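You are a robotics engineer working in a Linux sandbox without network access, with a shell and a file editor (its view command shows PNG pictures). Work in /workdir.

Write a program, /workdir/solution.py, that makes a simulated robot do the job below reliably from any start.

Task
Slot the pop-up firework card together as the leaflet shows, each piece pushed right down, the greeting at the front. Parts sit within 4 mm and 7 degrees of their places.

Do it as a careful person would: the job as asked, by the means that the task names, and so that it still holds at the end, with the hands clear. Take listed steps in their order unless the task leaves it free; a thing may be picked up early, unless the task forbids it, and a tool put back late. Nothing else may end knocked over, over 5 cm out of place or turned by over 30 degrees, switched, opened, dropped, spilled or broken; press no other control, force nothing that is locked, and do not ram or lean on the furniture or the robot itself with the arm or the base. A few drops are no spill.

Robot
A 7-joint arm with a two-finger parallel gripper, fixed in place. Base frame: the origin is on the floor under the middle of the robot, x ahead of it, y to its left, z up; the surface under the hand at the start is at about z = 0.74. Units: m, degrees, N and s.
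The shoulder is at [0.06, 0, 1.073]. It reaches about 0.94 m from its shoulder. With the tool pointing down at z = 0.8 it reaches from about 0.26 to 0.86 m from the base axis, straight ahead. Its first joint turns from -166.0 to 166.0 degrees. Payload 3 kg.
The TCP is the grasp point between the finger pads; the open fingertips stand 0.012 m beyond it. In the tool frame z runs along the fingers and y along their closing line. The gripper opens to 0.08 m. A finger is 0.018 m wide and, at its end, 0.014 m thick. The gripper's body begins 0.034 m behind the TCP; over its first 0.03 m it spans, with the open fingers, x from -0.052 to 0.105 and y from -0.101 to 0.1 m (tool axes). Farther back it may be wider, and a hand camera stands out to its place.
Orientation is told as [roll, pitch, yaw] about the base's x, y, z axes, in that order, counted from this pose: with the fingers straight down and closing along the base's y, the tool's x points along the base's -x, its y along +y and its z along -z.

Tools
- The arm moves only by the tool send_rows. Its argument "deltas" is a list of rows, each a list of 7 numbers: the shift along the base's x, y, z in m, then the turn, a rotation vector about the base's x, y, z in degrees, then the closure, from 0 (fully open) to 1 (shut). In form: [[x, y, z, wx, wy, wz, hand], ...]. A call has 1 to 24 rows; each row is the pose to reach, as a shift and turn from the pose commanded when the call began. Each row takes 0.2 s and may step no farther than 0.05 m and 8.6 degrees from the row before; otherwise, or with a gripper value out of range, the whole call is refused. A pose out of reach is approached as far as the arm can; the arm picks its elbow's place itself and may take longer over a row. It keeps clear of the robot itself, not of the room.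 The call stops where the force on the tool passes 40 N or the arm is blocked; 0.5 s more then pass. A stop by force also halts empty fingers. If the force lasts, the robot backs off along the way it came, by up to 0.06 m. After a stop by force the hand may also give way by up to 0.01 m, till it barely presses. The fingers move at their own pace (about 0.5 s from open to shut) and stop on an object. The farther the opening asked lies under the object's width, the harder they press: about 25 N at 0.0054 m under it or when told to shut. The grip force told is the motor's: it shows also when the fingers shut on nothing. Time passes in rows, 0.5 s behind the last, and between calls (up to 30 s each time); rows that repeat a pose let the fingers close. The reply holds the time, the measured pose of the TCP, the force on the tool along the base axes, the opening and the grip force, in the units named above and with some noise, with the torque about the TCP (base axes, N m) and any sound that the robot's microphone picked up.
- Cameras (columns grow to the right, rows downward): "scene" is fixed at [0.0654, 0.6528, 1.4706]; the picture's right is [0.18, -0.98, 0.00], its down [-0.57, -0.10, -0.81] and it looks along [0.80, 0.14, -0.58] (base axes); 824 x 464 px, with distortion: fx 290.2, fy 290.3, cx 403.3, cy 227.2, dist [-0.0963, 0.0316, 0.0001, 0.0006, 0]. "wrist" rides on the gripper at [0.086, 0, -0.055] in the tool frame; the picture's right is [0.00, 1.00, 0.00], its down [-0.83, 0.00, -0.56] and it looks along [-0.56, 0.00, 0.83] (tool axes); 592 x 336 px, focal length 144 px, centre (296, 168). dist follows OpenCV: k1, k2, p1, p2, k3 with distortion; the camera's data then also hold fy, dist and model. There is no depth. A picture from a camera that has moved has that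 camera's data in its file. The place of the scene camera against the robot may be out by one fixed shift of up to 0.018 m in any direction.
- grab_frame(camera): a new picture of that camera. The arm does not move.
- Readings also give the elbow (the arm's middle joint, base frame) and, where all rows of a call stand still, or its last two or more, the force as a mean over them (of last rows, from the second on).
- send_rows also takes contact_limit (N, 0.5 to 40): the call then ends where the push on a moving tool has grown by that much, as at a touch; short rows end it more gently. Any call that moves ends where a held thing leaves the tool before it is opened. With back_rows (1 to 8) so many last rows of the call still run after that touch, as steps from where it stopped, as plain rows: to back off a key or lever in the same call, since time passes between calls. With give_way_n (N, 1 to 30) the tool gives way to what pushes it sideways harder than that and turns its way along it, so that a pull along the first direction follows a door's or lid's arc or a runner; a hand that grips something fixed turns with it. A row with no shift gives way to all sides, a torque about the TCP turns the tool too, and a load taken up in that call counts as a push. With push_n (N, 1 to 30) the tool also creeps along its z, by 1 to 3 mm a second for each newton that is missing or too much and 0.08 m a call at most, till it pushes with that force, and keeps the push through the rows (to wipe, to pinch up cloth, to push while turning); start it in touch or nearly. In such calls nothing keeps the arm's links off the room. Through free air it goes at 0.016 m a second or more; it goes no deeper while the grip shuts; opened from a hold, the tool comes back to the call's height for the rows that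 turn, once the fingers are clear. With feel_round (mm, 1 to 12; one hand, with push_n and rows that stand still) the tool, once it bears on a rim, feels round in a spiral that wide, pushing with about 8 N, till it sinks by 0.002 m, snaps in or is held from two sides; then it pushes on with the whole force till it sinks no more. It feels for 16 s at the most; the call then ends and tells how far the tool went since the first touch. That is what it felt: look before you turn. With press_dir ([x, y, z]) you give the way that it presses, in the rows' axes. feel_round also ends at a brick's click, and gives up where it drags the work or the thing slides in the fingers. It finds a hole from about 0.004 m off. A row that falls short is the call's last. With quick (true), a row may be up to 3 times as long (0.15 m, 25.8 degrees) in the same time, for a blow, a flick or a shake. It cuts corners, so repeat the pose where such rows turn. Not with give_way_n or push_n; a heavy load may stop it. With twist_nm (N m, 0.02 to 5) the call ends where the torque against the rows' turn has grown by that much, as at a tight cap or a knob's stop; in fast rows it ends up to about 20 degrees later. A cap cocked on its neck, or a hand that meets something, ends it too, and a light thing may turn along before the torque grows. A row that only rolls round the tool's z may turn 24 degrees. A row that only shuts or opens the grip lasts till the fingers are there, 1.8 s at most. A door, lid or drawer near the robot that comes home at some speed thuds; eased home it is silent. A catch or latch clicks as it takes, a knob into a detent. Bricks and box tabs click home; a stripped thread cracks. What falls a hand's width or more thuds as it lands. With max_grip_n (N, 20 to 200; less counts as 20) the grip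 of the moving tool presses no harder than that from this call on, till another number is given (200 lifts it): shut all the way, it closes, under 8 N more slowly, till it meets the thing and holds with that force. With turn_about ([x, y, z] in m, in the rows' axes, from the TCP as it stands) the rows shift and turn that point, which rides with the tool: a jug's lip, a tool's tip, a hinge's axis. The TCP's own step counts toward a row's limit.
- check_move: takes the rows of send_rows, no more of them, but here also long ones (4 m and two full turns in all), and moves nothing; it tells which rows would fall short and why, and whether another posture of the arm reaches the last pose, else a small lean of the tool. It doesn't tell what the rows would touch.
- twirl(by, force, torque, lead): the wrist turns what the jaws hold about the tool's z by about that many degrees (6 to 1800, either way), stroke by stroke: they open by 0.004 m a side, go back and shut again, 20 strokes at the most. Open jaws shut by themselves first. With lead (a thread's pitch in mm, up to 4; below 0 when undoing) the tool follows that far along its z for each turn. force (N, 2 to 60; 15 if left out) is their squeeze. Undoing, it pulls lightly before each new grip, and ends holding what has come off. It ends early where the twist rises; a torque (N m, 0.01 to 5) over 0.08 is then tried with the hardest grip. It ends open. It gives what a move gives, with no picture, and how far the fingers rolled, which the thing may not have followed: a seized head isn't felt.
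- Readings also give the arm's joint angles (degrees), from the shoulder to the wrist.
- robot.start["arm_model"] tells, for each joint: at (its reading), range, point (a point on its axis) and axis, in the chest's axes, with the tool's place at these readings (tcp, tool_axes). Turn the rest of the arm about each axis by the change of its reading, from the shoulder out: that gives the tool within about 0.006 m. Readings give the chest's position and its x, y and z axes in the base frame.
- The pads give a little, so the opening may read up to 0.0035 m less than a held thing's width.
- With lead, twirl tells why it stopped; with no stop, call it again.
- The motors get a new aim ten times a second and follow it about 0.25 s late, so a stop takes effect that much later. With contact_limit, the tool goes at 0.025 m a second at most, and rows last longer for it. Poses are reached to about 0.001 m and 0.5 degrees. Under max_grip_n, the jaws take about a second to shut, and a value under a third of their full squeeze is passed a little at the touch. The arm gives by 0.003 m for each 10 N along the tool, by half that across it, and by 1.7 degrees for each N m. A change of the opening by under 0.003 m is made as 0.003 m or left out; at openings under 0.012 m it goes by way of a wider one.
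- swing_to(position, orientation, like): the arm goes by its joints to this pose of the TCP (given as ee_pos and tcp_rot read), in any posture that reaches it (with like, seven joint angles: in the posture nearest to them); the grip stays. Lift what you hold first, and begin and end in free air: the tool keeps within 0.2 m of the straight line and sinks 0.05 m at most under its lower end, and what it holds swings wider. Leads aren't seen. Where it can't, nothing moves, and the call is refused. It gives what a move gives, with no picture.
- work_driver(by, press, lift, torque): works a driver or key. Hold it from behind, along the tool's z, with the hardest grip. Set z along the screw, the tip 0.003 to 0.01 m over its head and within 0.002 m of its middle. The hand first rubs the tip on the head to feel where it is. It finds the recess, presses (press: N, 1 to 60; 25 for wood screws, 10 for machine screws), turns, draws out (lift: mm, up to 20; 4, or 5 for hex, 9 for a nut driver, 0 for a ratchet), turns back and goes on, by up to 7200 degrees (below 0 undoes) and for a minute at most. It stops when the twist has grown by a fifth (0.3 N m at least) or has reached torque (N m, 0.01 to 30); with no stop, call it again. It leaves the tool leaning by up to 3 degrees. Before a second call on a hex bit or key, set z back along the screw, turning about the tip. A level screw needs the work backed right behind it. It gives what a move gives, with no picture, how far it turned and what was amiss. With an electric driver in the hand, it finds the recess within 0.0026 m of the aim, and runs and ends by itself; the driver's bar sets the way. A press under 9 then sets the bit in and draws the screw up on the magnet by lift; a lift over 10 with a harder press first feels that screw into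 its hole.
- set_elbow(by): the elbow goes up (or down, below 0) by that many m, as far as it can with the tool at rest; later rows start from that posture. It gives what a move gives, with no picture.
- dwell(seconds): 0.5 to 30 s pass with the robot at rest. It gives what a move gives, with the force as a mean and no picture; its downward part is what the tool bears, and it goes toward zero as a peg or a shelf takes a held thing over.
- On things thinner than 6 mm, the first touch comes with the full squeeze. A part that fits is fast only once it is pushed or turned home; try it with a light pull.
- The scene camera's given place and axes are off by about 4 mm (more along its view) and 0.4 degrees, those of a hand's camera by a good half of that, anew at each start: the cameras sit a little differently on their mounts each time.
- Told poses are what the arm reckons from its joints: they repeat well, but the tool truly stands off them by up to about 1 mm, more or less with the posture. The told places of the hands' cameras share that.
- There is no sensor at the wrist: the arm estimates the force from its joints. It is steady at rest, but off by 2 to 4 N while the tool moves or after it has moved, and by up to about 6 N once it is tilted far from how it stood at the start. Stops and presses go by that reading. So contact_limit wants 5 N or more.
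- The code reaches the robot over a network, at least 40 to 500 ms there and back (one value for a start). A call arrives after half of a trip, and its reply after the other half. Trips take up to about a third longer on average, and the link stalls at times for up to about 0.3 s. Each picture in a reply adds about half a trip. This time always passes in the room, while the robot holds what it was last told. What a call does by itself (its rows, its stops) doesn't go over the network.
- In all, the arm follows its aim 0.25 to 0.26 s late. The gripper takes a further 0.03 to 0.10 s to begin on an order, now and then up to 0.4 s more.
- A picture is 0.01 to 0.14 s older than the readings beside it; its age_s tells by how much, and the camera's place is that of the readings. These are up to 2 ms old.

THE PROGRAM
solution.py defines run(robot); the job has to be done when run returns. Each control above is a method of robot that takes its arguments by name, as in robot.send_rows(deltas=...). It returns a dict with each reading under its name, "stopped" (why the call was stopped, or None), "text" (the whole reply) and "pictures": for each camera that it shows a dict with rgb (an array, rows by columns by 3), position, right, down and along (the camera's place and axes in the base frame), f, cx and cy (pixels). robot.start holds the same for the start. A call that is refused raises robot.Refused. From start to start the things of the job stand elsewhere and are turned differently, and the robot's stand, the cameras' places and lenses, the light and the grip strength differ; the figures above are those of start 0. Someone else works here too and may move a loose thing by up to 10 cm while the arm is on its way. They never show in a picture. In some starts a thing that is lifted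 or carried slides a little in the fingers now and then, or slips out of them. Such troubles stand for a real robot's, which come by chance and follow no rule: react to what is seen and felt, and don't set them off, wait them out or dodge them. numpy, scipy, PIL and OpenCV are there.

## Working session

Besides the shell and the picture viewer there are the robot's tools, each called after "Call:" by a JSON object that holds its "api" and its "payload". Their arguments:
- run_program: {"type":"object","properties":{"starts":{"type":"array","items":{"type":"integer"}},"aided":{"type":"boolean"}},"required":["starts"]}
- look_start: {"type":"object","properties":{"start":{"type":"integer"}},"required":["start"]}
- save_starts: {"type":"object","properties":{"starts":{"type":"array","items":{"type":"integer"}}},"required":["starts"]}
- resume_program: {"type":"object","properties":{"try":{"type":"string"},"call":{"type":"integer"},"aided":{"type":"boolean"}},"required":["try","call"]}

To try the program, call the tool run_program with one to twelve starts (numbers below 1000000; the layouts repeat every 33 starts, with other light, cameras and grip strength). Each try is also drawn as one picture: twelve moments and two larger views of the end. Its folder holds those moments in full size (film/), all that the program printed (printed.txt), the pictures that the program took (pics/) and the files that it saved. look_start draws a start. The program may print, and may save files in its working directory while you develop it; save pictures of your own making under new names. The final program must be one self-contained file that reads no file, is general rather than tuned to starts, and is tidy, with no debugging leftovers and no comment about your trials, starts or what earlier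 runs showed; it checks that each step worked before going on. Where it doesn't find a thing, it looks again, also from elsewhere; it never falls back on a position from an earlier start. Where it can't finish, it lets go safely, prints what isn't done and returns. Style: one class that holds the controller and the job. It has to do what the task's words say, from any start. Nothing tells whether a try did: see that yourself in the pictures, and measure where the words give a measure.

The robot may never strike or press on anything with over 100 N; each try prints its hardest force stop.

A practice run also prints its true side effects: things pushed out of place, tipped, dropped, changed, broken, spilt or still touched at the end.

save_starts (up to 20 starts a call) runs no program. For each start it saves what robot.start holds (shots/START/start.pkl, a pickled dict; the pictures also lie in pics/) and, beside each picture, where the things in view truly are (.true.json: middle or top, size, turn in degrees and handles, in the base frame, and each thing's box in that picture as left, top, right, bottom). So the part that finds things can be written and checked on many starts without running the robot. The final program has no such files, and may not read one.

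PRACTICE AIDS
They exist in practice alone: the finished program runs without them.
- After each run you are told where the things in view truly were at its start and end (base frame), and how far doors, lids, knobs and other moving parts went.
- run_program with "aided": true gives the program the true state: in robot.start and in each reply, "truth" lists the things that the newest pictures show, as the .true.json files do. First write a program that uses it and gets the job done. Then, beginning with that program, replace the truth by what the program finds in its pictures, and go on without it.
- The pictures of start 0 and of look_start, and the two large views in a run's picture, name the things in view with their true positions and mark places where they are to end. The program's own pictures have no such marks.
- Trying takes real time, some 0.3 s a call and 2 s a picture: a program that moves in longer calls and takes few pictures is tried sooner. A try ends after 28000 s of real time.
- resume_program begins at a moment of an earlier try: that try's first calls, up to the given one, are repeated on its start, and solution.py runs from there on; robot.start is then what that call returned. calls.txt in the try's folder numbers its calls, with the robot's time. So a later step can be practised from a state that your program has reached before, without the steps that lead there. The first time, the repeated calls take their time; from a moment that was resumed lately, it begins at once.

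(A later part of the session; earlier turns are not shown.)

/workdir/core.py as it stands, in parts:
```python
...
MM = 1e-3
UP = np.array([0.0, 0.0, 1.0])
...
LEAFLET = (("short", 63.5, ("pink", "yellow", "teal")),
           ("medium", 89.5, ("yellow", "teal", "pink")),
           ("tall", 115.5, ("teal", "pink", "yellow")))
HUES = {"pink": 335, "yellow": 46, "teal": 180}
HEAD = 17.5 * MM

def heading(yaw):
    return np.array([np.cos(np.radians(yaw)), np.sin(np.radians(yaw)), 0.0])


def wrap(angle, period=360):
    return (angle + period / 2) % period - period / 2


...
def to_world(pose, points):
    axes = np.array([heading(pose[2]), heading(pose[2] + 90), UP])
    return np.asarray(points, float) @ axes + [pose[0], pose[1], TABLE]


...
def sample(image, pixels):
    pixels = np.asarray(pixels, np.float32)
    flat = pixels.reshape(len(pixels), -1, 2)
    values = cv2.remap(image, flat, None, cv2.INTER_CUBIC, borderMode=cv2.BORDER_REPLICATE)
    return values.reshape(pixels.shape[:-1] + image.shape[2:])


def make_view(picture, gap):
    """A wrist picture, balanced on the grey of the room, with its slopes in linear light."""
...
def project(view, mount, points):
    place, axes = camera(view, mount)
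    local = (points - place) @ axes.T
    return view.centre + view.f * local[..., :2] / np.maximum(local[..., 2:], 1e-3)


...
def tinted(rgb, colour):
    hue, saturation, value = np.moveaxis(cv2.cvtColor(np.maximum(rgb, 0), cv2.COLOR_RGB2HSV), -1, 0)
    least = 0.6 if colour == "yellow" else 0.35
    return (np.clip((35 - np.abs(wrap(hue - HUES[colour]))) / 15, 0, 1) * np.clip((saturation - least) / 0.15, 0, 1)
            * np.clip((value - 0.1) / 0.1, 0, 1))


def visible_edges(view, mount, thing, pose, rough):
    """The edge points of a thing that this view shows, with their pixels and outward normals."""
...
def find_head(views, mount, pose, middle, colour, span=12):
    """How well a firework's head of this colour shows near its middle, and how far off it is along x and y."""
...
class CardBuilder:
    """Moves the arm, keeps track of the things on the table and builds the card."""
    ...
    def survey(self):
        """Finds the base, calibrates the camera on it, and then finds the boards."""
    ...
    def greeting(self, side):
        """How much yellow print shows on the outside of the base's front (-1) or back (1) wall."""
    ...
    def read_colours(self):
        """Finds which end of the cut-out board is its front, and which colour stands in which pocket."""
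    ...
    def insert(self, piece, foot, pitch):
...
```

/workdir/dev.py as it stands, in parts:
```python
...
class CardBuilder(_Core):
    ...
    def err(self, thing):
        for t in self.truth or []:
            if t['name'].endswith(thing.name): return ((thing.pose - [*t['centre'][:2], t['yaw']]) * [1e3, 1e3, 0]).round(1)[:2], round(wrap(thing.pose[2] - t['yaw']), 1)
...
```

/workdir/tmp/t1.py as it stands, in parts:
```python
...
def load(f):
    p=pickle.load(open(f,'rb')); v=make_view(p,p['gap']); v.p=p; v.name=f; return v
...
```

```bash
cd /workdir && ls runs/011_start6 && cat > tmp/ld.py <<'E'
import sys, pickle, numpy as np, cv2
sys.path.insert(0,'/workdir')
import core
from core import *
np.set_printoptions(suppress=True, linewidth=200, precision=3)
def ld(run, n):
    import glob
    d = glob.glob('/workdir/runs/%03d_*' % run)[0]
    p = pickle.load(open('%s/v%03d.pkl' % (d, n), 'rb'))
    return p, make_view(p, p['gap'])
class R: 
    start = {'chest position':[0,0,1.073]}
def builder():
    return CardBuilder(R)
def tile(ims, cols, name='/workdir/tmp/m.png'):
    h=max(i.shape[0] for i in ims); w=max(i.shape[1] for i in ims)
    ims=[np.pad(i,((0,h-i.shape[0]),(0,w-i.shape[1]),(0,0))) for i in ims]
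    while len(ims)%cols: ims.append(ims[0]*0)
    cv2.imwrite(name, np.vstack([np.hstack(ims[i:i+cols]) for i in range(0,len(ims),cols)])[...,::-1])
def big(p, s=3, box=None):
    im=cv2.resize(p['rgb'],None,fx=s,fy=s,interpolation=cv2.INTER_CUBIC); return im
def dots(im, px, s, col=(255,0,0), r=1):
    for u,v in np.asarray(px).reshape(-1,2):
        if abs(u)<5000 and abs(v)<5000: cv2.circle(im,(int(round((u+.5)*s-.5)),int(round((v+.5)*s-.5))),r,col,-1)
E
python3 - <<'E'
import sys; sys.path.insert(0,'/workdir/tmp')
from ld import *
b=builder(); ims=[]; views=[]
for n in (12,13,14):
    p,v=ld(11,n); views.append(v)
    im=big(p,3); pose=p['poses'][1]; m=p['mount']
    dots(im, visible_edges(v,m,b.board,pose,False)[1],3)
    t=sum(tinted(v.rgb,c)[...,None]*np.array(k) for c,k in (('pink',(255,0,0)),('yellow',(0,255,0)),('teal',(0,0,255))))
    ims+= [im[100:800,500:1300], cv2.resize(np.uint8(t.clip(0,255)),None,fx=3,fy=3)[100:800,500:1300]]
tile(ims,2)
for half in (0,180):
  for piece in b.cutouts:
    print(half,piece.name,[ (lambda r:(round(r[0],2),(r[1]*1e3).round(1)))(find_head(views,m,pose+[0,0,half],np.r_[x*MM,piece.home[1:]]+(piece.height-HEAD)*UP,piece.colour,4.5)) for x in (-66,0,66)])
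E
```

```text
calls.txt
film
film.png
pics
printed.txt
solution.py
trace.pk
v000.pkl
v001.pkl
v002.pkl
v003.pkl
v004.pkl
v005.pkl
v006.pkl
v007.pkl
v008.pkl
v009.pkl
v010.pkl
v011.pkl
v012.pkl
v013.pkl
v014.pkl
0 short pink cut-out [(np.float32(0.05), array([ 0.8, -0.4])), (np.float32(-0.0), array([ 0.4, -1. ])), (np.float32(0.0), array([ 0., -0.]))]
0 short yellow cut-out [(np.float32(0.0), array([ 0.1, -0.6])), (np.float32(0.0), array([-0.1, -0.1])), (np.float32(0.0), array([0., 0.]))]
0 short teal cut-out [(np.float32(0.0), array([0., 0.])), (np.float32(0.0), array([0., 0.])), (np.float32(0.01), array([-0. ,  0.2]))]
0 medium yellow cut-out [(np.float32(0.58), array([-0.6,  1.1])), (np.float32(0.01), array([ 0.2, -0.1])), (np.float32(0.0), array([0., 0.]))]
0 medium teal cut-out [(np.float32(0.0), array([0., 0.])), (np.float32(0.0), array([-0.2,  0.1])), (np.float32(0.03), array([-0.6, -0.4]))]
0 medium pink cut-out [(np.float32(-0.0), array([0.2, 1.6])), (np.float32(0.54), array([-0.6,  1.3])), (np.float32(0.0), array([0., 0.]))]
0 tall teal cut-out [(np.float32(0.0), array([0., 0.])), (np.float32(0.01), array([ 0. , -0.1])), (np.float32(0.03), array([ 0.9, -0.4]))]
0 tall pink cut-out [(np.float32(-0.01), array([-0.3, -0.3])), (np.float32(0.09), array([ 2.4, -1.6])), (np.float32(0.0), array([0., 0.]))]
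0 tall yellow cut-out [(np.float32(0.05), array([0.2, 0.2])), (np.float32(0.0), array([ 0.2, -0.1])), (np.float32(0.0), array([0., 0.]))]
180 short pink cut-out [(np.float32(0.0), array([0., 0.])), (np.float32(0.53), array([ 0.4, -1.3])), (np.float32(0.0), array([0., 0.]))]
180 short yellow cut-out [(np.float32(0.0), array([0., 0.])), (np.float32(0.0), array([0., 0.])), (np.float32(0.6), array([ 0.4, -1.4]))]
180 short teal cut-out [(np.float32(0.04), array([-0.5, -0.9])), (np.float32(0.0), array([0., 0.])), (np.float32(0.0), array([0., 0.]))]
180 medium yellow cut-out [(np.float32(0.0), array([0., 0.])), (np.float32(0.01), array([-0.2,  0.1])), (np.float32(0.58), array([ 0.6, -1.1]))]
180 medium teal cut-out [(np.float32(0.03), array([0.6, 0.4])), (np.float32(0.0), array([ 0.2, -0.1])), (np.float32(0.0), array([0., 0.]))]
180 medium pink cut-out [(np.float32(0.0), array([0., 0.])), (np.float32(0.54), array([ 0.6, -1.3])), (np.float32(-0.0), array([-0.2, -1.6]))]
180 tall teal cut-out [(np.float32(0.01), array([0. , 0.2])), (np.float32(0.0), array([0., 0.])), (np.float32(0.0), array([0., 0.]))]
180 tall pink cut-out [(np.float32(0.0), array([0., 0.])), (np.float32(0.0), array([0., 0.])), (np.float32(0.38), array([1.5, 2.3]))]
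180 tall yellow cut-out [(np.float32(0.0), array([0., 0.])), (np.float32(0.41), array([0.3, 1.4])), (np.float32(0.0), array([0., 0.]))]
```

View /workdir/tmp/m.png

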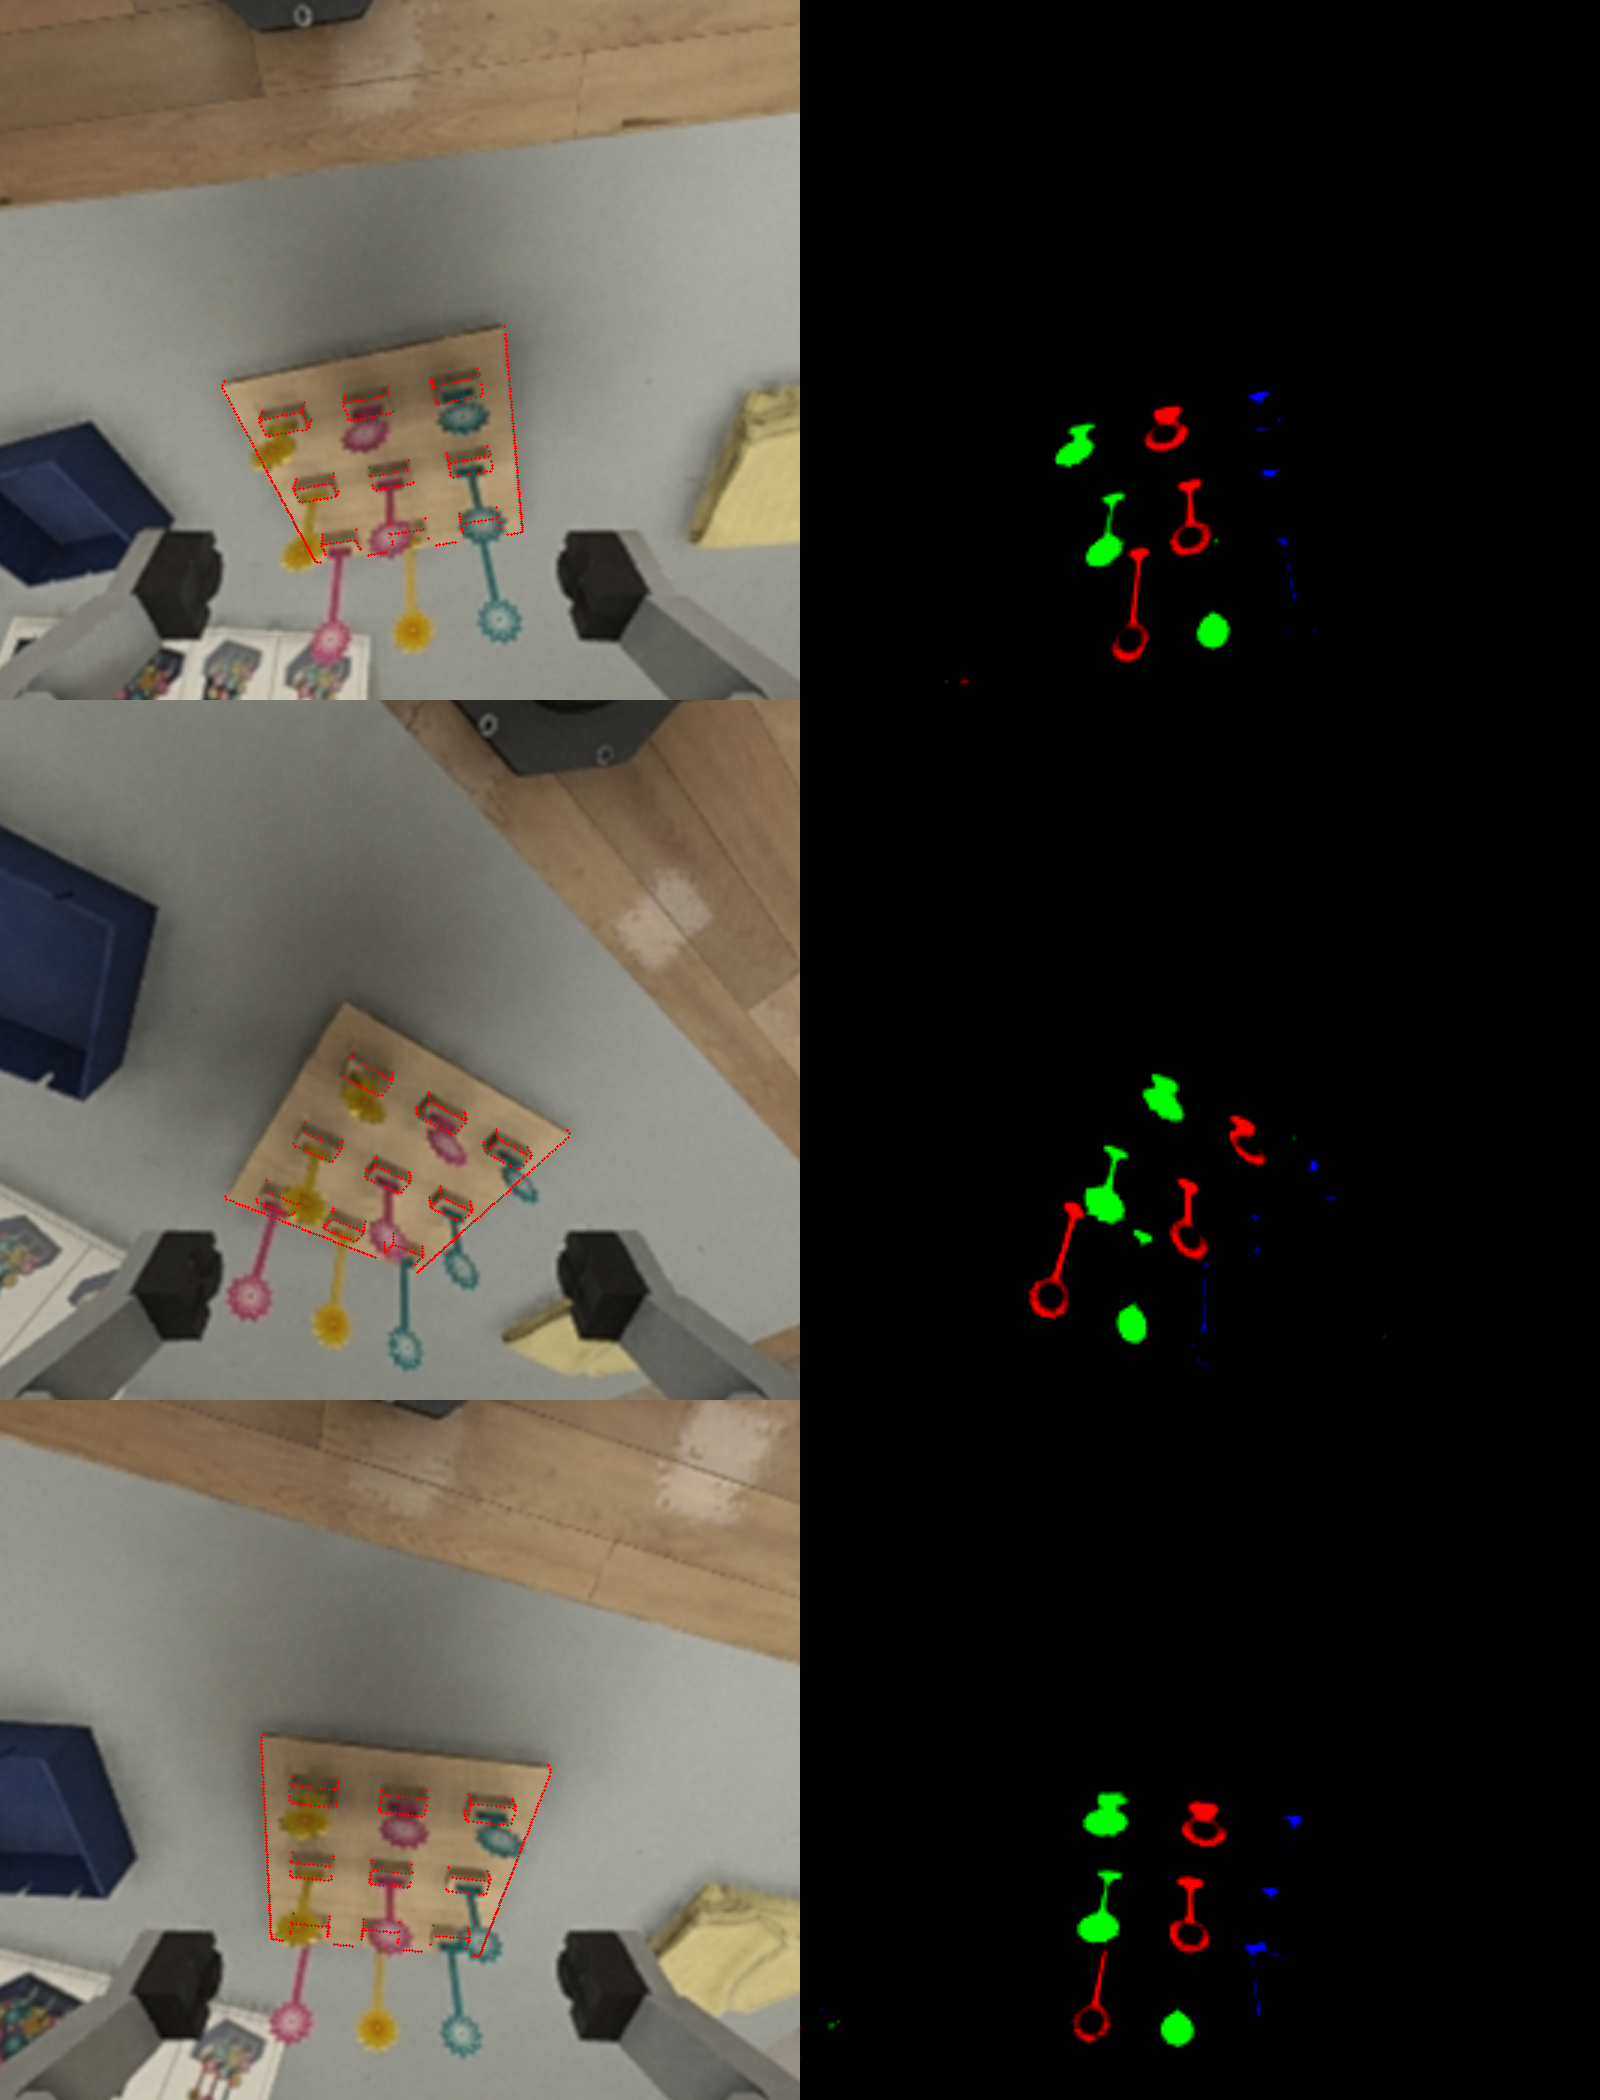

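```bash
cd /workdir && python3 - <<'E'
import sys; sys.path.insert(0,'/workdir/tmp')
from ld import *
b=builder()
for n in (12,14):
    p,v=ld(11,n); pose=p['poses'][1]+[0,0,180]; m=p['mount']
    for row,cols in enumerate((('teal','pink','yellow'),('teal','pink','yellow'),('teal','yellow','pink'))):
        for x,c in zip((-66,0,66),cols):
            mid=np.array([x,75*(row-1),9+LEAFLET[row][1]-17.5])*MM
            spokes=np.array([heading(a)[[1,2,0]] for a in range(0,360,15)])
            s=''
            for r in (3,8,12,14,16,19):
                px=project(v,m,to_world(pose,mid+r*MM*spokes))
                hsv=cv2.cvtColor(np.median(sample(v.rgb,px[None])[0],0)[None,None],cv2.COLOR_RGB2HSV)[0,0]
                s+=' | %3d %.2f %.2f'%tuple(hsv)
            print(row,c.ljust(6),s)
E
```

```text
0 teal    | 162 0.08 0.71 | 177 0.23 0.65 | 174 0.29 0.52 | 156 0.21 0.52 |  77 0.11 0.59 |  37 0.27 0.82
0 pink    | 349 0.27 0.90 | 344 0.38 0.85 | 344 0.49 0.77 | 347 0.47 0.74 |   1 0.36 0.79 |  26 0.34 0.94
0 yellow  |  40 0.89 0.88 |  43 0.88 0.88 |  44 0.77 0.90 |  43 0.66 0.91 |  42 0.49 0.96 |  41 0.32 1.01
1 teal    | 161 0.06 0.91 | 178 0.18 0.77 | 173 0.25 0.64 | 162 0.20 0.63 |  86 0.14 0.77 |  45 0.21 1.00
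1 pink    | 351 0.23 1.08 | 343 0.36 1.01 | 344 0.47 0.90 | 349 0.44 0.88 |   5 0.37 0.95 |  25 0.32 1.05
1 yellow  |  39 0.92 0.97 |  43 0.89 1.01 |  44 0.75 1.01 |  43 0.63 1.02 |  42 0.45 1.04 |  38 0.19 1.03
2 teal    | 181 0.08 1.02 | 182 0.19 0.92 | 183 0.29 0.78 | 183 0.28 0.80 | 185 0.15 0.84 | 184 0.03 0.96
2 yellow  |  39 0.91 1.07 |  43 0.85 1.09 |  45 0.68 1.09 |  44 0.51 1.08 |  41 0.34 1.06 |  42 0.11 0.98
2 pink    | 348 0.23 1.23 | 343 0.33 1.17 | 342 0.43 1.04 | 342 0.38 1.02 | 343 0.26 1.02 | 344 0.07 0.94
0 teal    | 173 0.09 0.87 | 181 0.21 0.77 | 177 0.27 0.64 | 166 0.18 0.65 |  98 0.12 0.79 |  45 0.18 0.98
0 pink    | 349 0.25 0.93 | 342 0.39 0.87 | 346 0.46 0.82 | 350 0.43 0.80 |   4 0.36 0.85 |  26 0.33 0.99
0 yellow  |  39 0.89 0.78 |  43 0.88 0.80 |  44 0.81 0.80 |  42 0.71 0.82 |  40 0.56 0.84 |  36 0.40 0.91
1 teal    | 170 0.08 0.98 | 179 0.19 0.87 | 180 0.28 0.73 | 179 0.24 0.73 | 184 0.15 0.84 |  76 0.01 1.01
1 pink    | 352 0.23 1.13 | 342 0.38 1.06 | 343 0.47 0.97 | 354 0.42 0.94 |   8 0.34 1.02 |  31 0.29 1.11
1 yellow  |  39 0.92 0.93 |  43 0.90 0.95 |  45 0.81 0.96 |  43 0.69 0.99 |  41 0.51 1.03 |  41 0.30 1.03
2 teal    | 178 0.06 1.09 | 180 0.18 0.96 | 182 0.27 0.82 | 185 0.29 0.82 | 189 0.18 0.89 | 193 0.04 1.00
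2 yellow  |  38 0.91 1.06 |  43 0.87 1.12 |  44 0.70 1.13 |  45 0.54 1.11 |  42 0.33 1.09 |  37 0.12 1.03
2 pink    | 346 0.21 1.24 | 341 0.34 1.17 | 340 0.44 1.05 | 339 0.38 1.03 | 341 0.26 1.07 | 345 0.06 1.05
```

```bash
cd /workdir && python3 - <<'E'
s=open('core.py').read()
s=s.replace('''HUES = {"pink": 335, "yellow": 46, "teal": 180}
''','''# For each colour its hue and the least saturation that sets it off from wood and grey.
TINTS = {"pink": (340, 0.15), "yellow": (44, 0.42), "teal": (178, 0.06)}
''')
s=s.replace('''    least = 0.6 if colour == "yellow" else 0.35
    return (np.clip((35 - np.abs(wrap(hue - HUES[colour]))) / 15, 0, 1) * np.clip((saturation - least) / 0.15, 0, 1)
''','''    middle, least = TINTS[colour]
    return (np.clip((35 - np.abs(wrap(hue - middle))) / 15, 0, 1) * np.clip((saturation - least) / 0.18, 0, 1)
''')
open('core.py','w').write(s)
E
cat core.py dev.py > solution.py; cat >> solution.py <<'E'
def _b(self):
    self.survey()
    try: self.read_colours()
    except RuntimeError as e: print('FAIL', e)
    print([round(p.home[0]*1e3) for p in self.cutouts], self.err(self.board))
    self.greeting(-1); self.greeting(1); print(self.err(self.base))
CardBuilder.build=_b
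E
```

```text
(no output)
```

Call:
{"api": "run_program", "payload": {"starts": [0,1,2,3,4,5,7,8,9,10,11,12], "aided": true}}

```text
start 0: the program ran to its end; ended at 55 s after 38 calls; force stops 0; side effects: none; picture: runs/012_start0/film.png
truly, at the start (base frame, m): pop-up card base middle [0.63, 0.229, 0.765], turned 29.0 degrees; slotted card strut middle [0.758, 0.092, 0.763], turned 61.0 degrees; slotted card strut middle [0.81, 0.063, 0.763], turned 61.0 degrees; slotted card strut middle [0.863, 0.034, 0.763], turned 61.0 degrees; short firework cut-out middle [0.403, 0.424, 0.781], turned -45.0 degrees; short firework cut-out middle [0.45, 0.378, 0.781], turned -45.0 degrees; short firework cut-out middle [0.356, 0.471, 0.781], turned -45.0 degrees; medium firework cut-out middle [0.503, 0.431, 0.794], turned -45.0 degrees; medium firework cut-out middle [0.409, 0.524, 0.794], turned -45.0 degrees; medium firework cut-out middle [0.456, 0.477, 0.794], turned -45.0 degrees; tall firework cut-out middle [0.464, 0.578, 0.807], turned -45.0 degrees; tall firework cut-out middle [0.557, 0.485, 0.807], turned -45.0 degrees; tall firework cut-out middle [0.51, 0.532, 0.807], turned -45.0 degrees; night sky backdrop middle [0.869, 0.17, 0.818], turned -29.0 degrees; cut-out board middle [0.456, 0.477, 0.751], turned -45.0 degrees
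truly, at the end (base frame, m): pop-up card base middle [0.63, 0.229, 0.765], turned 29.0 degrees; slotted card strut middle [0.758, 0.092, 0.763], turned 61.0 degrees; slotted card strut middle [0.81, 0.063, 0.763], turned 61.0 degrees; slotted card strut middle [0.863, 0.034, 0.763], turned 61.0 degrees; short firework cut-out middle [0.403, 0.424, 0.781], turned -45.0 degrees; short firework cut-out middle [0.45, 0.378, 0.781], turned -45.0 degrees; short firework cut-out middle [0.356, 0.471, 0.781], turned -45.0 degrees; medium firework cut-out middle [0.503, 0.431, 0.794], turned -45.0 degrees; medium firework cut-out middle [0.409, 0.524, 0.794], turned -45.0 degrees; medium firework cut-out middle [0.456, 0.477, 0.794], turned -45.0 degrees; tall firework cut-out middle [0.464, 0.578, 0.807], turned -45.0 degrees; tall firework cut-out middle [0.557, 0.485, 0.807], turned -45.0 degrees; tall firework cut-out middle [0.51, 0.532, 0.807], turned -45.0 degrees; night sky backdrop middle [0.869, 0.17, 0.818], turned -29.0 degrees; strut board middle [0.829, 0.098, 0.751], turned -29.0 degrees; pop-up card leaflet middle [0.793, 0.55, 0.873], turned -52.0 degrees
 locate base True [  0.63    0.229 208.991] (array([0.4, 0.2]), np.float64(180.0))
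  track v002 base True 0.96 [-1.06 -0.02  0.03] (array([-0.6,  0.2]), np.float64(-180.0))
  track v003 base True 0.95 [ 0.01 -0.02 -0.03] (array([-0.6,  0.2]), np.float64(180.0))
 mount [ 0.151  2.079  0.701  0.294 -0.028 -0.036]
 locate cut-out board True [  0.457   0.479 134.746] (array([0.7, 1.8]), np.float64(179.7))
 locate strut board True [  0.829   0.097 330.965] (array([-0.4, -1. ]), np.float64(-0.0))
  track v012 cut-out board False 0.78 [-0.24 -2.03 -0.15] (array([ 0.5, -0.2]), np.float64(179.6))
  track v013 cut-out board True 0.75 [0.4  0.83 0.22] (array([0.9, 0.6]), np.float64(179.8))
  track v014 cut-out board True 0.81 [-0.46  0.12  0.09] (array([0.4, 0.7]), np.float64(179.9))
[0, 66, -66, 66, -66, 0, -66, 66, 0] (array([0.4, 0.7]), np.float64(-0.1))
  track v015 base True 0.95 [-0.19 -0.37  0.06] (array([-0.2,  0.2]), np.float64(-179.9))
 greeting -1 0.04
  track v016 base True 0.96 [ 0.77  0.61 -0.16] (array([0.6, 0.8]), np.float64(180.0))
 greeting 1 0.106
(array([0.6, 0.8]), np.float64(180.0))
cpu 5.652751695

start 1: the program ran to its end; ended at 61 s after 32 calls; force stops 0; side effects: none; picture: runs/012_start1/film.png
truly, at the start (base frame, m): pop-up card base middle [0.513, 0.348, 0.765], turned -117.0 degrees; slotted card strut middle [0.698, 0.258, 0.763], turned 21.0 degrees; slotted card strut middle [0.719, 0.202, 0.763], turned 21.0 degrees; slotted card strut middle [0.74, 0.146, 0.763], turned 21.0 degrees; short firework cut-out middle [0.297, 0.53, 0.781], turned -45.0 degrees; short firework cut-out middle [0.344, 0.484, 0.781], turned -45.0 degrees; short firework cut-out middle [0.25, 0.577, 0.781], turned -45.0 degrees; medium firework cut-out middle [0.397, 0.537, 0.794], turned -45.0 degrees; medium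 firework cut-out middle [0.303, 0.63, 0.794], turned -45.0 degrees; medium firework cut-out middle [0.35, 0.583, 0.794], turned -45.0 degrees; tall firework cut-out middle [0.358, 0.684, 0.807], turned -45.0 degrees; tall firework cut-out middle [0.451, 0.591, 0.807], turned -45.0 degrees; tall firework cut-out middle [0.404, 0.638, 0.807], turned -45.0 degrees; night sky backdrop middle [0.834, 0.245, 0.818], turned -69.0 degrees; cut-out board middle [0.35, 0.583, 0.751], turned -45.0 degrees
truly, at the end (base frame, m): pop-up card base middle [0.513, 0.348, 0.765], turned -117.0 degrees; slotted card strut middle [0.698, 0.258, 0.763], turned 21.0 degrees; slotted card strut middle [0.719, 0.202, 0.763], turned 21.0 degrees; slotted card strut middle [0.74, 0.146, 0.763], turned 21.0 degrees; short firework cut-out middle [0.297, 0.53, 0.781], turned -45.0 degrees; short firework cut-out middle [0.344, 0.484, 0.781], turned -45.0 degrees; short firework cut-out middle [0.25, 0.577, 0.781], turned -45.0 degrees; medium firework cut-out middle [0.397, 0.537, 0.794], turned -45.0 degrees; medium firework cut-out middle [0.303, 0.63, 0.794], turned -45.0 degrees; medium firework cut-out middle [0.35, 0.583, 0.794], turned -45.0 degrees; tall firework cut-out middle [0.358, 0.684, 0.807], turned -45.0 degrees; tall firework cut-out middle [0.451, 0.591, 0.807], turned -45.0 degrees; tall firework cut-out middle [0.404, 0.638, 0.807], turned -45.0 degrees; night sky backdrop middle [0.834, 0.245, 0.818], turned -69.0 degrees; strut board middle [0.757, 0.216, 0.751], turned -69.0 degrees; pop-up card leaflet middle [0.78, 0.614, 0.873], turned -38.0 degrees
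 locate base True [  0.513   0.349 242.848] (array([0. , 1.4]), np.float64(-0.2))
  track v002 base True 0.99 [ 0.1   0.56 -0.01] (array([0.1, 2. ]), np.float64(-0.2))
  track v003 base True 0.99 [ 0.05 -0.05  0.  ] (array([0.2, 1.9]), np.float64(-0.2))
 mount [ 1.088 -1.663  0.66  -0.089 -0.2   -0.162]
 locate cut-out board True [  0.35    0.585 134.948] (array([-0.4,  1.8]), np.float64(179.9))
 locate strut board True [  0.756   0.217 290.552] (array([-0.8,  0.6]), np.float64(-0.4))
  track v012 cut-out board True 0.72 [ 0.01 -0.74  0.05] (array([-0.4,  1.1]), np.float64(-180.0))
[0, 66, -66, 66, -66, 0, -66, 66, 0] (array([-0.4,  1.1]), np.float64(0.0))
  track v013 base True 0.97 [ 0.01 -0.29 -0.  ] (array([-0.4,  1.2]), np.float64(-0.1))
 greeting -1 0.141
  track v014 base True 0.99 [ 0.13  0.3  -0.1 ] (array([-0.2,  1.5]), np.float64(-0.2))
 greeting 1 0.035
(array([-0.2,  1.5]), np.float64(-0.2))
cpu 5.122173712

start 2: the program ran to its end; ended at 55 s after 35 calls; force stops 0; side effects: none; picture: runs/012_start2/film.png
truly, at the start (base frame, m): pop-up card base middle [0.552, 0.376, 0.765], turned 108.0 degrees; slotted card strut middle [0.662, 0.202, 0.763], turned 55.0 degrees; slotted card strut middle [0.711, 0.167, 0.763], turned 55.0 degrees; slotted card strut middle [0.76, 0.133, 0.763], turned 55.0 degrees; short firework cut-out middle [0.332, 0.499, 0.781], turned -43.0 degrees; short firework cut-out middle [0.381, 0.454, 0.781], turned -43.0 degrees; short firework cut-out middle [0.284, 0.543, 0.781], turned -43.0 degrees; medium firework cut-out middle [0.432, 0.509, 0.794], turned -43.0 degrees; medium firework cut-out middle [0.335, 0.598, 0.794], turned -43.0 degrees; medium firework cut-out middle [0.383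, 0.553, 0.794], turned -43.0 degrees; tall firework cut-out middle [0.387, 0.655, 0.807], turned -43.0 degrees; tall firework cut-out middle [0.484, 0.565, 0.807], turned -43.0 degrees; tall firework cut-out middle [0.436, 0.61, 0.807], turned -43.0 degrees; night sky backdrop middle [0.782, 0.267, 0.818], turned -35.0 degrees; cut-out board middle [0.383, 0.553, 0.751], turned -43.0 degrees
truly, at the end (base frame, m): pop-up card base middle [0.552, 0.376, 0.765], turned 108.0 degrees; slotted card strut middle [0.662, 0.202, 0.763], turned 55.0 degrees; slotted card strut middle [0.711, 0.167, 0.763], turned 55.0 degrees; slotted card strut middle [0.76, 0.133, 0.763], turned 55.0 degrees; short firework cut-out middle [0.332, 0.499, 0.781], turned -43.0 degrees; short firework cut-out middle [0.381, 0.454, 0.781], turned -43.0 degrees; short firework cut-out middle [0.284, 0.543, 0.781], turned -43.0 degrees; medium firework cut-out middle [0.432, 0.509, 0.794], turned -43.0 degrees; medium firework cut-out middle [0.335, 0.598, 0.794], turned -43.0 degrees; medium firework cut-out middle [0.383, 0.553, 0.794], turned -43.0 degrees; tall firework cut-out middle [0.387, 0.655, 0.807], turned -43.0 degrees; tall firework cut-out middle [0.484, 0.565, 0.807], turned -43.0 degrees; tall firework cut-out middle [0.436, 0.61, 0.807], turned -43.0 degrees; night sky backdrop middle [0.782, 0.267, 0.818], turned -35.0 degrees; cut-out board middle [0.383, 0.553, 0.751], turned -43.0 degrees; strut board middle [0.734, 0.2, 0.751], turned -35.0 degrees
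 locate base True [  0.554   0.378 108.323] (array([2.1, 2. ]), np.float64(0.3))
  track v002 base True 0.60 [-1.52 -1.82  0.03] (array([0.5, 0.1]), np.float64(0.4))
  track v003 base True 0.60 [ 0.02 -0.05 -0.02] (array([0.6, 0.1]), np.float64(0.3))
 mount [-0.638 -1.224  3.161  0.127  0.02  -0.   ]
 locate cut-out board True [  0.384   0.554 137.251] (array([0.7, 1.5]), np.float64(-179.7))
 locate strut board True [  0.735   0.201 324.912] (array([0.8, 0.8]), np.float64(-0.1))
  track v012 cut-out board True 0.74 [-0.49  0.34  0.03] (array([0.2, 1.8]), np.float64(-179.7))
[0, 66, -66, 66, -66, 0, -66, 66, 0] (array([0.2, 1.8]), np.float64(0.3))
  track v013 base True 0.98 [-0.24 -0.08  0.04] (array([0.2, 0.4]), np.float64(0.3))
 greeting -1 0.057
  track v014 base True 0.99 [ 0.07  0.1  -0.1 ] (array([0.3, 0.5]), np.float64(0.2))
 greeting 1 0.037
(array([0.3, 0.5]), np.float64(0.2))
cpu 5.102901746

start 3: the program ran to its end; ended at 52 s after 32 calls; force stops 0; side effects: none; picture: runs/012_start3/film.png
truly, at the start (base frame, m): pop-up card base middle [0.533, 0.447, 0.765], turned 38.0 degrees; slotted card strut middle [0.663, 0.3, 0.763], turned 13.0 degrees; slotted card strut middle [0.676, 0.241, 0.763], turned 13.0 degrees; slotted card strut middle [0.689, 0.183, 0.763], turned 13.0 degrees; short firework cut-out middle [0.299, 0.532, 0.781], turned -40.0 degrees; short firework cut-out middle [0.349, 0.489, 0.781], turned -40.0 degrees; short firework cut-out middle [0.249, 0.575, 0.781], turned -40.0 degrees; medium firework cut-out middle [0.398, 0.547, 0.794], turned -40.0 degrees; medium firework cut-out middle [0.297, 0.632, 0.794], turned -40.0 degrees; medium firework cut-out middle [0.348, 0.589, 0.794], turned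 -40.0 degrees; tall firework cut-out middle [0.347, 0.691, 0.807], turned -40.0 degrees; tall firework cut-out middle [0.448, 0.605, 0.807], turned -40.0 degrees; tall firework cut-out middle [0.397, 0.648, 0.807], turned -40.0 degrees; night sky backdrop middle [0.795, 0.268, 0.818], turned -77.0 degrees; cut-out board middle [0.348, 0.589, 0.751], turned -40.0 degrees
truly, at the end (base frame, m): pop-up card base middle [0.533, 0.447, 0.765], turned 38.0 degrees; slotted card strut middle [0.663, 0.3, 0.763], turned 13.0 degrees; slotted card strut middle [0.676, 0.241, 0.763], turned 13.0 degrees; slotted card strut middle [0.689, 0.183, 0.763], turned 13.0 degrees; short firework cut-out middle [0.299, 0.532, 0.781], turned -40.0 degrees; short firework cut-out middle [0.349, 0.489, 0.781], turned -40.0 degrees; short firework cut-out middle [0.249, 0.575, 0.781], turned -40.0 degrees; medium firework cut-out middle [0.398, 0.547, 0.794], turned -40.0 degrees; medium firework cut-out middle [0.297, 0.632, 0.794], turned -40.0 degrees; medium firework cut-out middle [0.348, 0.589, 0.794], turned -40.0 degrees; tall firework cut-out middle [0.347, 0.691, 0.807], turned -40.0 degrees; tall firework cut-out middle [0.448, 0.605, 0.807], turned -40.0 degrees; tall firework cut-out middle [0.397, 0.648, 0.807], turned -40.0 degrees; night sky backdrop middle [0.795, 0.268, 0.818], turned -77.0 degrees; strut board middle [0.715, 0.25, 0.751], turned -77.0 degrees; pop-up card leaflet middle [0.702, 0.662, 0.873], turned -43.0 degrees
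 locate base True [  0.532   0.446 217.379] (array([-0.9, -1.1]), np.float64(179.4))
  track v002 base False 0.73 [-1.34  0.05  1.12] (array([-2.2, -1.1]), np.float64(-179.5))
  track v003 base True 0.70 [ 0.12  0.08 -0.02] (array([-2.1, -1. ]), np.float64(-179.5))
 mount [-1.033 -0.697  3.39  -0.057 -0.173 -0.085]
 locate cut-out board True [  0.348   0.589 139.58 ] (array([-0.2,  0. ]), np.float64(179.6))
 locate strut board True [  0.714   0.249 282.507] None
  track v012 cut-out board True 0.70 [-0.17 -0.36 -0.08] (array([-0.4, -0.3]), np.float64(179.5))
[0, 66, -66, 66, -66, 0, -66, 66, 0] (array([-0.4, -0.3]), np.float64(-0.5))
  track v013 base True 0.98 [-0.24 -0.03 -0.  ] (array([-0.1, -1.4]), np.float64(-179.7))
 greeting -1 0.05
  track v014 base True 0.93 [ 0.21  0.01 -0.06] (array([ 0.1, -1.4]), np.float64(-179.8))
 greeting 1 0.089
(array([ 0.1, -1.4]), np.float64(-179.8))
cpu 5.130199285

start 4: the program ran to its end; ended at 53 s after 37 calls; force stops 0; side effects: none; picture: runs/012_start4/film.png
truly, at the start (base frame, m): pop-up card base middle [0.604, 0.366, 0.765], turned -13.0 degrees; slotted card strut middle [0.743, 0.191, 0.763], turned 47.0 degrees; slotted card strut middle [0.787, 0.15, 0.763], turned 47.0 degrees; slotted card strut middle [0.831, 0.109, 0.763], turned 47.0 degrees; short firework cut-out middle [0.417, 0.489, 0.781], turned -41.0 degrees; short firework cut-out middle [0.466, 0.446, 0.781], turned -41.0 degrees; short firework cut-out middle [0.367, 0.533, 0.781], turned -41.0 degrees; medium firework cut-out middle [0.516, 0.502, 0.794], turned -41.0 degrees; medium firework cut-out middle [0.417, 0.589, 0.794], turned -41.0 degrees; medium firework cut-out middle [0.466, 0.545, 0.794], turned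 -41.0 degrees; tall firework cut-out middle [0.467, 0.647, 0.807], turned -41.0 degrees; tall firework cut-out middle [0.566, 0.56, 0.807], turned -41.0 degrees; tall firework cut-out middle [0.517, 0.603, 0.807], turned -41.0 degrees; night sky backdrop middle [0.871, 0.24, 0.818], turned -43.0 degrees; cut-out board middle [0.466, 0.545, 0.751], turned -41.0 degrees
truly, at the end (base frame, m): pop-up card base middle [0.604, 0.366, 0.765], turned -13.0 degrees; slotted card strut middle [0.743, 0.191, 0.763], turned 47.0 degrees; slotted card strut middle [0.787, 0.15, 0.763], turned 47.0 degrees; slotted card strut middle [0.831, 0.109, 0.763], turned 47.0 degrees; short firework cut-out middle [0.417, 0.489, 0.781], turned -41.0 degrees; short firework cut-out middle [0.466, 0.446, 0.781], turned -41.0 degrees; short firework cut-out middle [0.367, 0.533, 0.781], turned -41.0 degrees; medium firework cut-out middle [0.516, 0.502, 0.794], turned -41.0 degrees; medium firework cut-out middle [0.417, 0.589, 0.794], turned -41.0 degrees; medium firework cut-out middle [0.466, 0.545, 0.794], turned -41.0 degrees; tall firework cut-out middle [0.467, 0.647, 0.807], turned -41.0 degrees; tall firework cut-out middle [0.566, 0.56, 0.807], turned -41.0 degrees; tall firework cut-out middle [0.517, 0.603, 0.807], turned -41.0 degrees; night sky backdrop middle [0.871, 0.24, 0.818], turned -43.0 degrees; strut board middle [0.814, 0.18, 0.751], turned -43.0 degrees; cut-out board middle [0.466, 0.545, 0.751], turned -41.0 degrees
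 locate base True [  0.604   0.364 167.556] (array([ 0.2, -1.9]), np.float64(-179.4))
 locate base False [  0.604   0.364 167.556] False
 locate base True [  0.604   0.363 167.218] (array([-0.5, -2.5]), np.float64(-179.8))
  track v004 base False 0.53 [-0.67 -0.62 -0.34] (array([-0.5, -2.5]), np.float64(-179.8))
  track v005 base True 0.75 [-1.1  -0.29  0.22] (array([-1.6, -2.8]), np.float64(-179.6))
 mount [0.844 1.35  6.45  0.145 0.06  0.007]
 locate cut-out board True [  0.466   0.545 138.574] (array([0.3, 0.4]), np.float64(179.6))
 locate strut board True [  0.814   0.179 316.991] (array([-0.1, -1.1]), np.float64(-0.0))
  track v014 cut-out board True 0.73 [-0.37 -0.35 -0.09] (array([-0.1,  0.1]), np.float64(179.5))
[0, 66, -66, 66, -66, 0, -66, 66, 0] (array([-0.1,  0.1]), np.float64(-0.5))
  track v015 base True 0.95 [-0.12 -0.14  0.04] (array([-0.3, -0.4]), np.float64(-179.5))
 greeting -1 0.041
  track v016 base True 0.95 [ 0.06 -0.3  -0.01] (array([-0.3, -0.7]), np.float64(-179.6))
 greeting 1 0.068
(array([-0.3, -0.7]), np.float64(-179.6))
cpu 5.175000528

start 5: the program ran to its end; ended at 62 s after 35 calls; force stops 0; side effects: none; picture: runs/012_start5/film.png
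truly, at the start (base frame, m): pop-up card base middle [0.702, 0.354, 0.765], turned 170.0 degrees; slotted card strut middle [0.815, 0.199, 0.763], turned 23.0 degrees; slotted card strut middle [0.838, 0.143, 0.763], turned 23.0 degrees; slotted card strut middle [0.861, 0.088, 0.763], turned 23.0 degrees; short firework cut-out middle [0.449, 0.457, 0.781], turned -37.0 degrees; short firework cut-out middle [0.502, 0.417, 0.781], turned -37.0 degrees; short firework cut-out middle [0.397, 0.497, 0.781], turned -37.0 degrees; medium firework cut-out middle [0.547, 0.477, 0.794], turned -37.0 degrees; medium firework cut-out middle [0.442, 0.557, 0.794], turned -37.0 degrees; medium firework cut-out middle [0.495, 0.517, 0.794], turned -37.0 degrees; tall firework cut-out middle [0.489, 0.618, 0.807], turned -37.0 degrees; tall firework cut-out middle [0.594, 0.538, 0.807], turned -37.0 degrees; tall firework cut-out middle [0.541, 0.578, 0.807], turned -37.0 degrees; night sky backdrop middle [0.951, 0.191, 0.818], turned -67.0 degrees
truly, at the end (base frame, m): pop-up card base middle [0.702, 0.354, 0.765], turned 170.0 degrees; slotted card strut middle [0.815, 0.199, 0.763], turned 23.0 degrees; slotted card strut middle [0.838, 0.143, 0.763], turned 23.0 degrees; slotted card strut middle [0.861, 0.088, 0.763], turned 23.0 degrees; short firework cut-out middle [0.449, 0.457, 0.781], turned -37.0 degrees; short firework cut-out middle [0.502, 0.417, 0.781], turned -37.0 degrees; short firework cut-out middle [0.397, 0.497, 0.781], turned -37.0 degrees; medium firework cut-out middle [0.547, 0.477, 0.794], turned -37.0 degrees; medium firework cut-out middle [0.442, 0.557, 0.794], turned -37.0 degrees; medium firework cut-out middle [0.495, 0.517, 0.794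], turned -37.0 degrees; tall firework cut-out middle [0.489, 0.618, 0.807], turned -37.0 degrees; tall firework cut-out middle [0.594, 0.538, 0.807], turned -37.0 degrees; tall firework cut-out middle [0.541, 0.578, 0.807], turned -37.0 degrees; night sky backdrop middle [0.951, 0.191, 0.818], turned -67.0 degrees; strut board middle [0.875, 0.159, 0.751], turned -67.0 degrees; cut-out board middle [0.495, 0.517, 0.751], turned -37.0 degrees
 locate base True [  0.701   0.353 170.089] (array([-0.8, -1.1]), np.float64(0.1))
 locate base False [  0.701   0.353 170.089] False
 locate base True [  0.701   0.354 170.177] (array([-0.6, -0.3]), np.float64(0.2))
  track v004 base False 0.55 [0.18 0.78 0.09] (array([-0.6, -0.3]), np.float64(0.2))
  track v005 base True 0.97 [-0.32 -0.17  0.01] (array([-1. , -0.5]), np.float64(0.2))
 mount [-2.034  2.631 -1.183  0.047  0.133  0.118]
 locate cut-out board True [  0.495   0.517 142.656] None
 locate strut board True [  0.875   0.158 292.688] (array([-0.4, -1. ]), np.float64(-0.3))
  track v014 cut-out board True 0.75 [ 0.49 -0.5  -0.19] (array([ 0.9, -0.2]), np.float64(179.5))
[0, 66, -66, 66, -66, 0, -66, 66, 0] (array([ 0.9, -0.2]), np.float64(-0.5))
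  track v015 base True 0.94 [-0.25  0.32  0.03] (array([ 0.7, -0.5]), np.float64(0.2))
 greeting -1 0.064
  track v016 base True 0.99 [ 0.66 -0.11 -0.06] (array([ 1.4, -0.6]), np.float64(0.1))
 greeting 1 0.034
(array([ 1.4, -0.6]), np.float64(0.1))
cpu 5.281166154

start 7: the program ran to its end; ended at 59 s after 35 calls; force stops 0; side effects: none; picture: runs/012_start7/film.png
truly, at the start (base frame, m): pop-up card base middle [0.664, 0.316, 0.765], turned 82.0 degrees; slotted card strut middle [0.716, 0.139, 0.763], turned 52.0 degrees; slotted card strut middle [0.763, 0.102, 0.763], turned 52.0 degrees; slotted card strut middle [0.811, 0.065, 0.763], turned 52.0 degrees; short firework cut-out middle [0.371, 0.474, 0.781], turned -46.0 degrees; short firework cut-out middle [0.417, 0.427, 0.781], turned -46.0 degrees; short firework cut-out middle [0.325, 0.522, 0.781], turned -46.0 degrees; medium firework cut-out middle [0.471, 0.479, 0.794], turned -46.0 degrees; medium firework cut-out middle [0.379, 0.574, 0.794], turned -46.0 degrees; medium firework cut-out middle [0.425, 0.526, 0.794], turned -46.0 degrees; tall firework cut-out middle [0.435, 0.627, 0.807], turned -46.0 degrees; tall firework cut-out middle [0.526, 0.532, 0.807], turned -46.0 degrees; tall firework cut-out middle [0.481, 0.58, 0.807], turned -46.0 degrees; night sky backdrop middle [0.839, 0.199, 0.818], turned -38.0 degrees; cut-out board middle [0.425, 0.526, 0.751], turned -46.0 degrees
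truly, at the end (base frame, m): pop-up card base middle [0.664, 0.316, 0.765], turned 82.0 degrees; slotted card strut middle [0.716, 0.139, 0.763], turned 52.0 degrees; slotted card strut middle [0.763, 0.102, 0.763], turned 52.0 degrees; slotted card strut middle [0.811, 0.065, 0.763], turned 52.0 degrees; short firework cut-out middle [0.371, 0.474, 0.781], turned -46.0 degrees; short firework cut-out middle [0.417, 0.427, 0.781], turned -46.0 degrees; short firework cut-out middle [0.325, 0.522, 0.781], turned -46.0 degrees; medium firework cut-out middle [0.471, 0.479, 0.794], turned -46.0 degrees; medium firework cut-out middle [0.379, 0.574, 0.794], turned -46.0 degrees; medium firework cut-out middle [0.425, 0.526, 0.794], turned -46.0 degrees; tall firework cut-out middle [0.435, 0.627, 0.807], turned -46.0 degrees; tall firework cut-out middle [0.526, 0.532, 0.807], turned -46.0 degrees; tall firework cut-out middle [0.481, 0.58, 0.807], turned -46.0 degrees; night sky backdrop middle [0.839, 0.199, 0.818], turned -38.0 degrees; cut-out board middle [0.425, 0.526, 0.751], turned -46.0 degrees; strut board middle [0.788, 0.134, 0.751], turned -38.0 degrees
 locate base True [ 0.665  0.315 82.532] (array([ 1.5, -1.2]), np.float64(0.5))
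  track v002 base False 0.95 [-2.8  -0.09  0.01] (array([-1.3, -1.3]), np.float64(0.5))
  track v003 base True 0.92 [ 0.08  0.02 -0.01] (array([-1.2, -1.3]), np.float64(0.5))
 mount [ 0.645  0.255  2.979 -0.027  0.057  0.004]
 locate cut-out board True [  0.425   0.527 133.924] None
 locate strut board True [  0.788   0.134 322.11 ] (array([ 0.1, -0.1]), np.float64(0.1))
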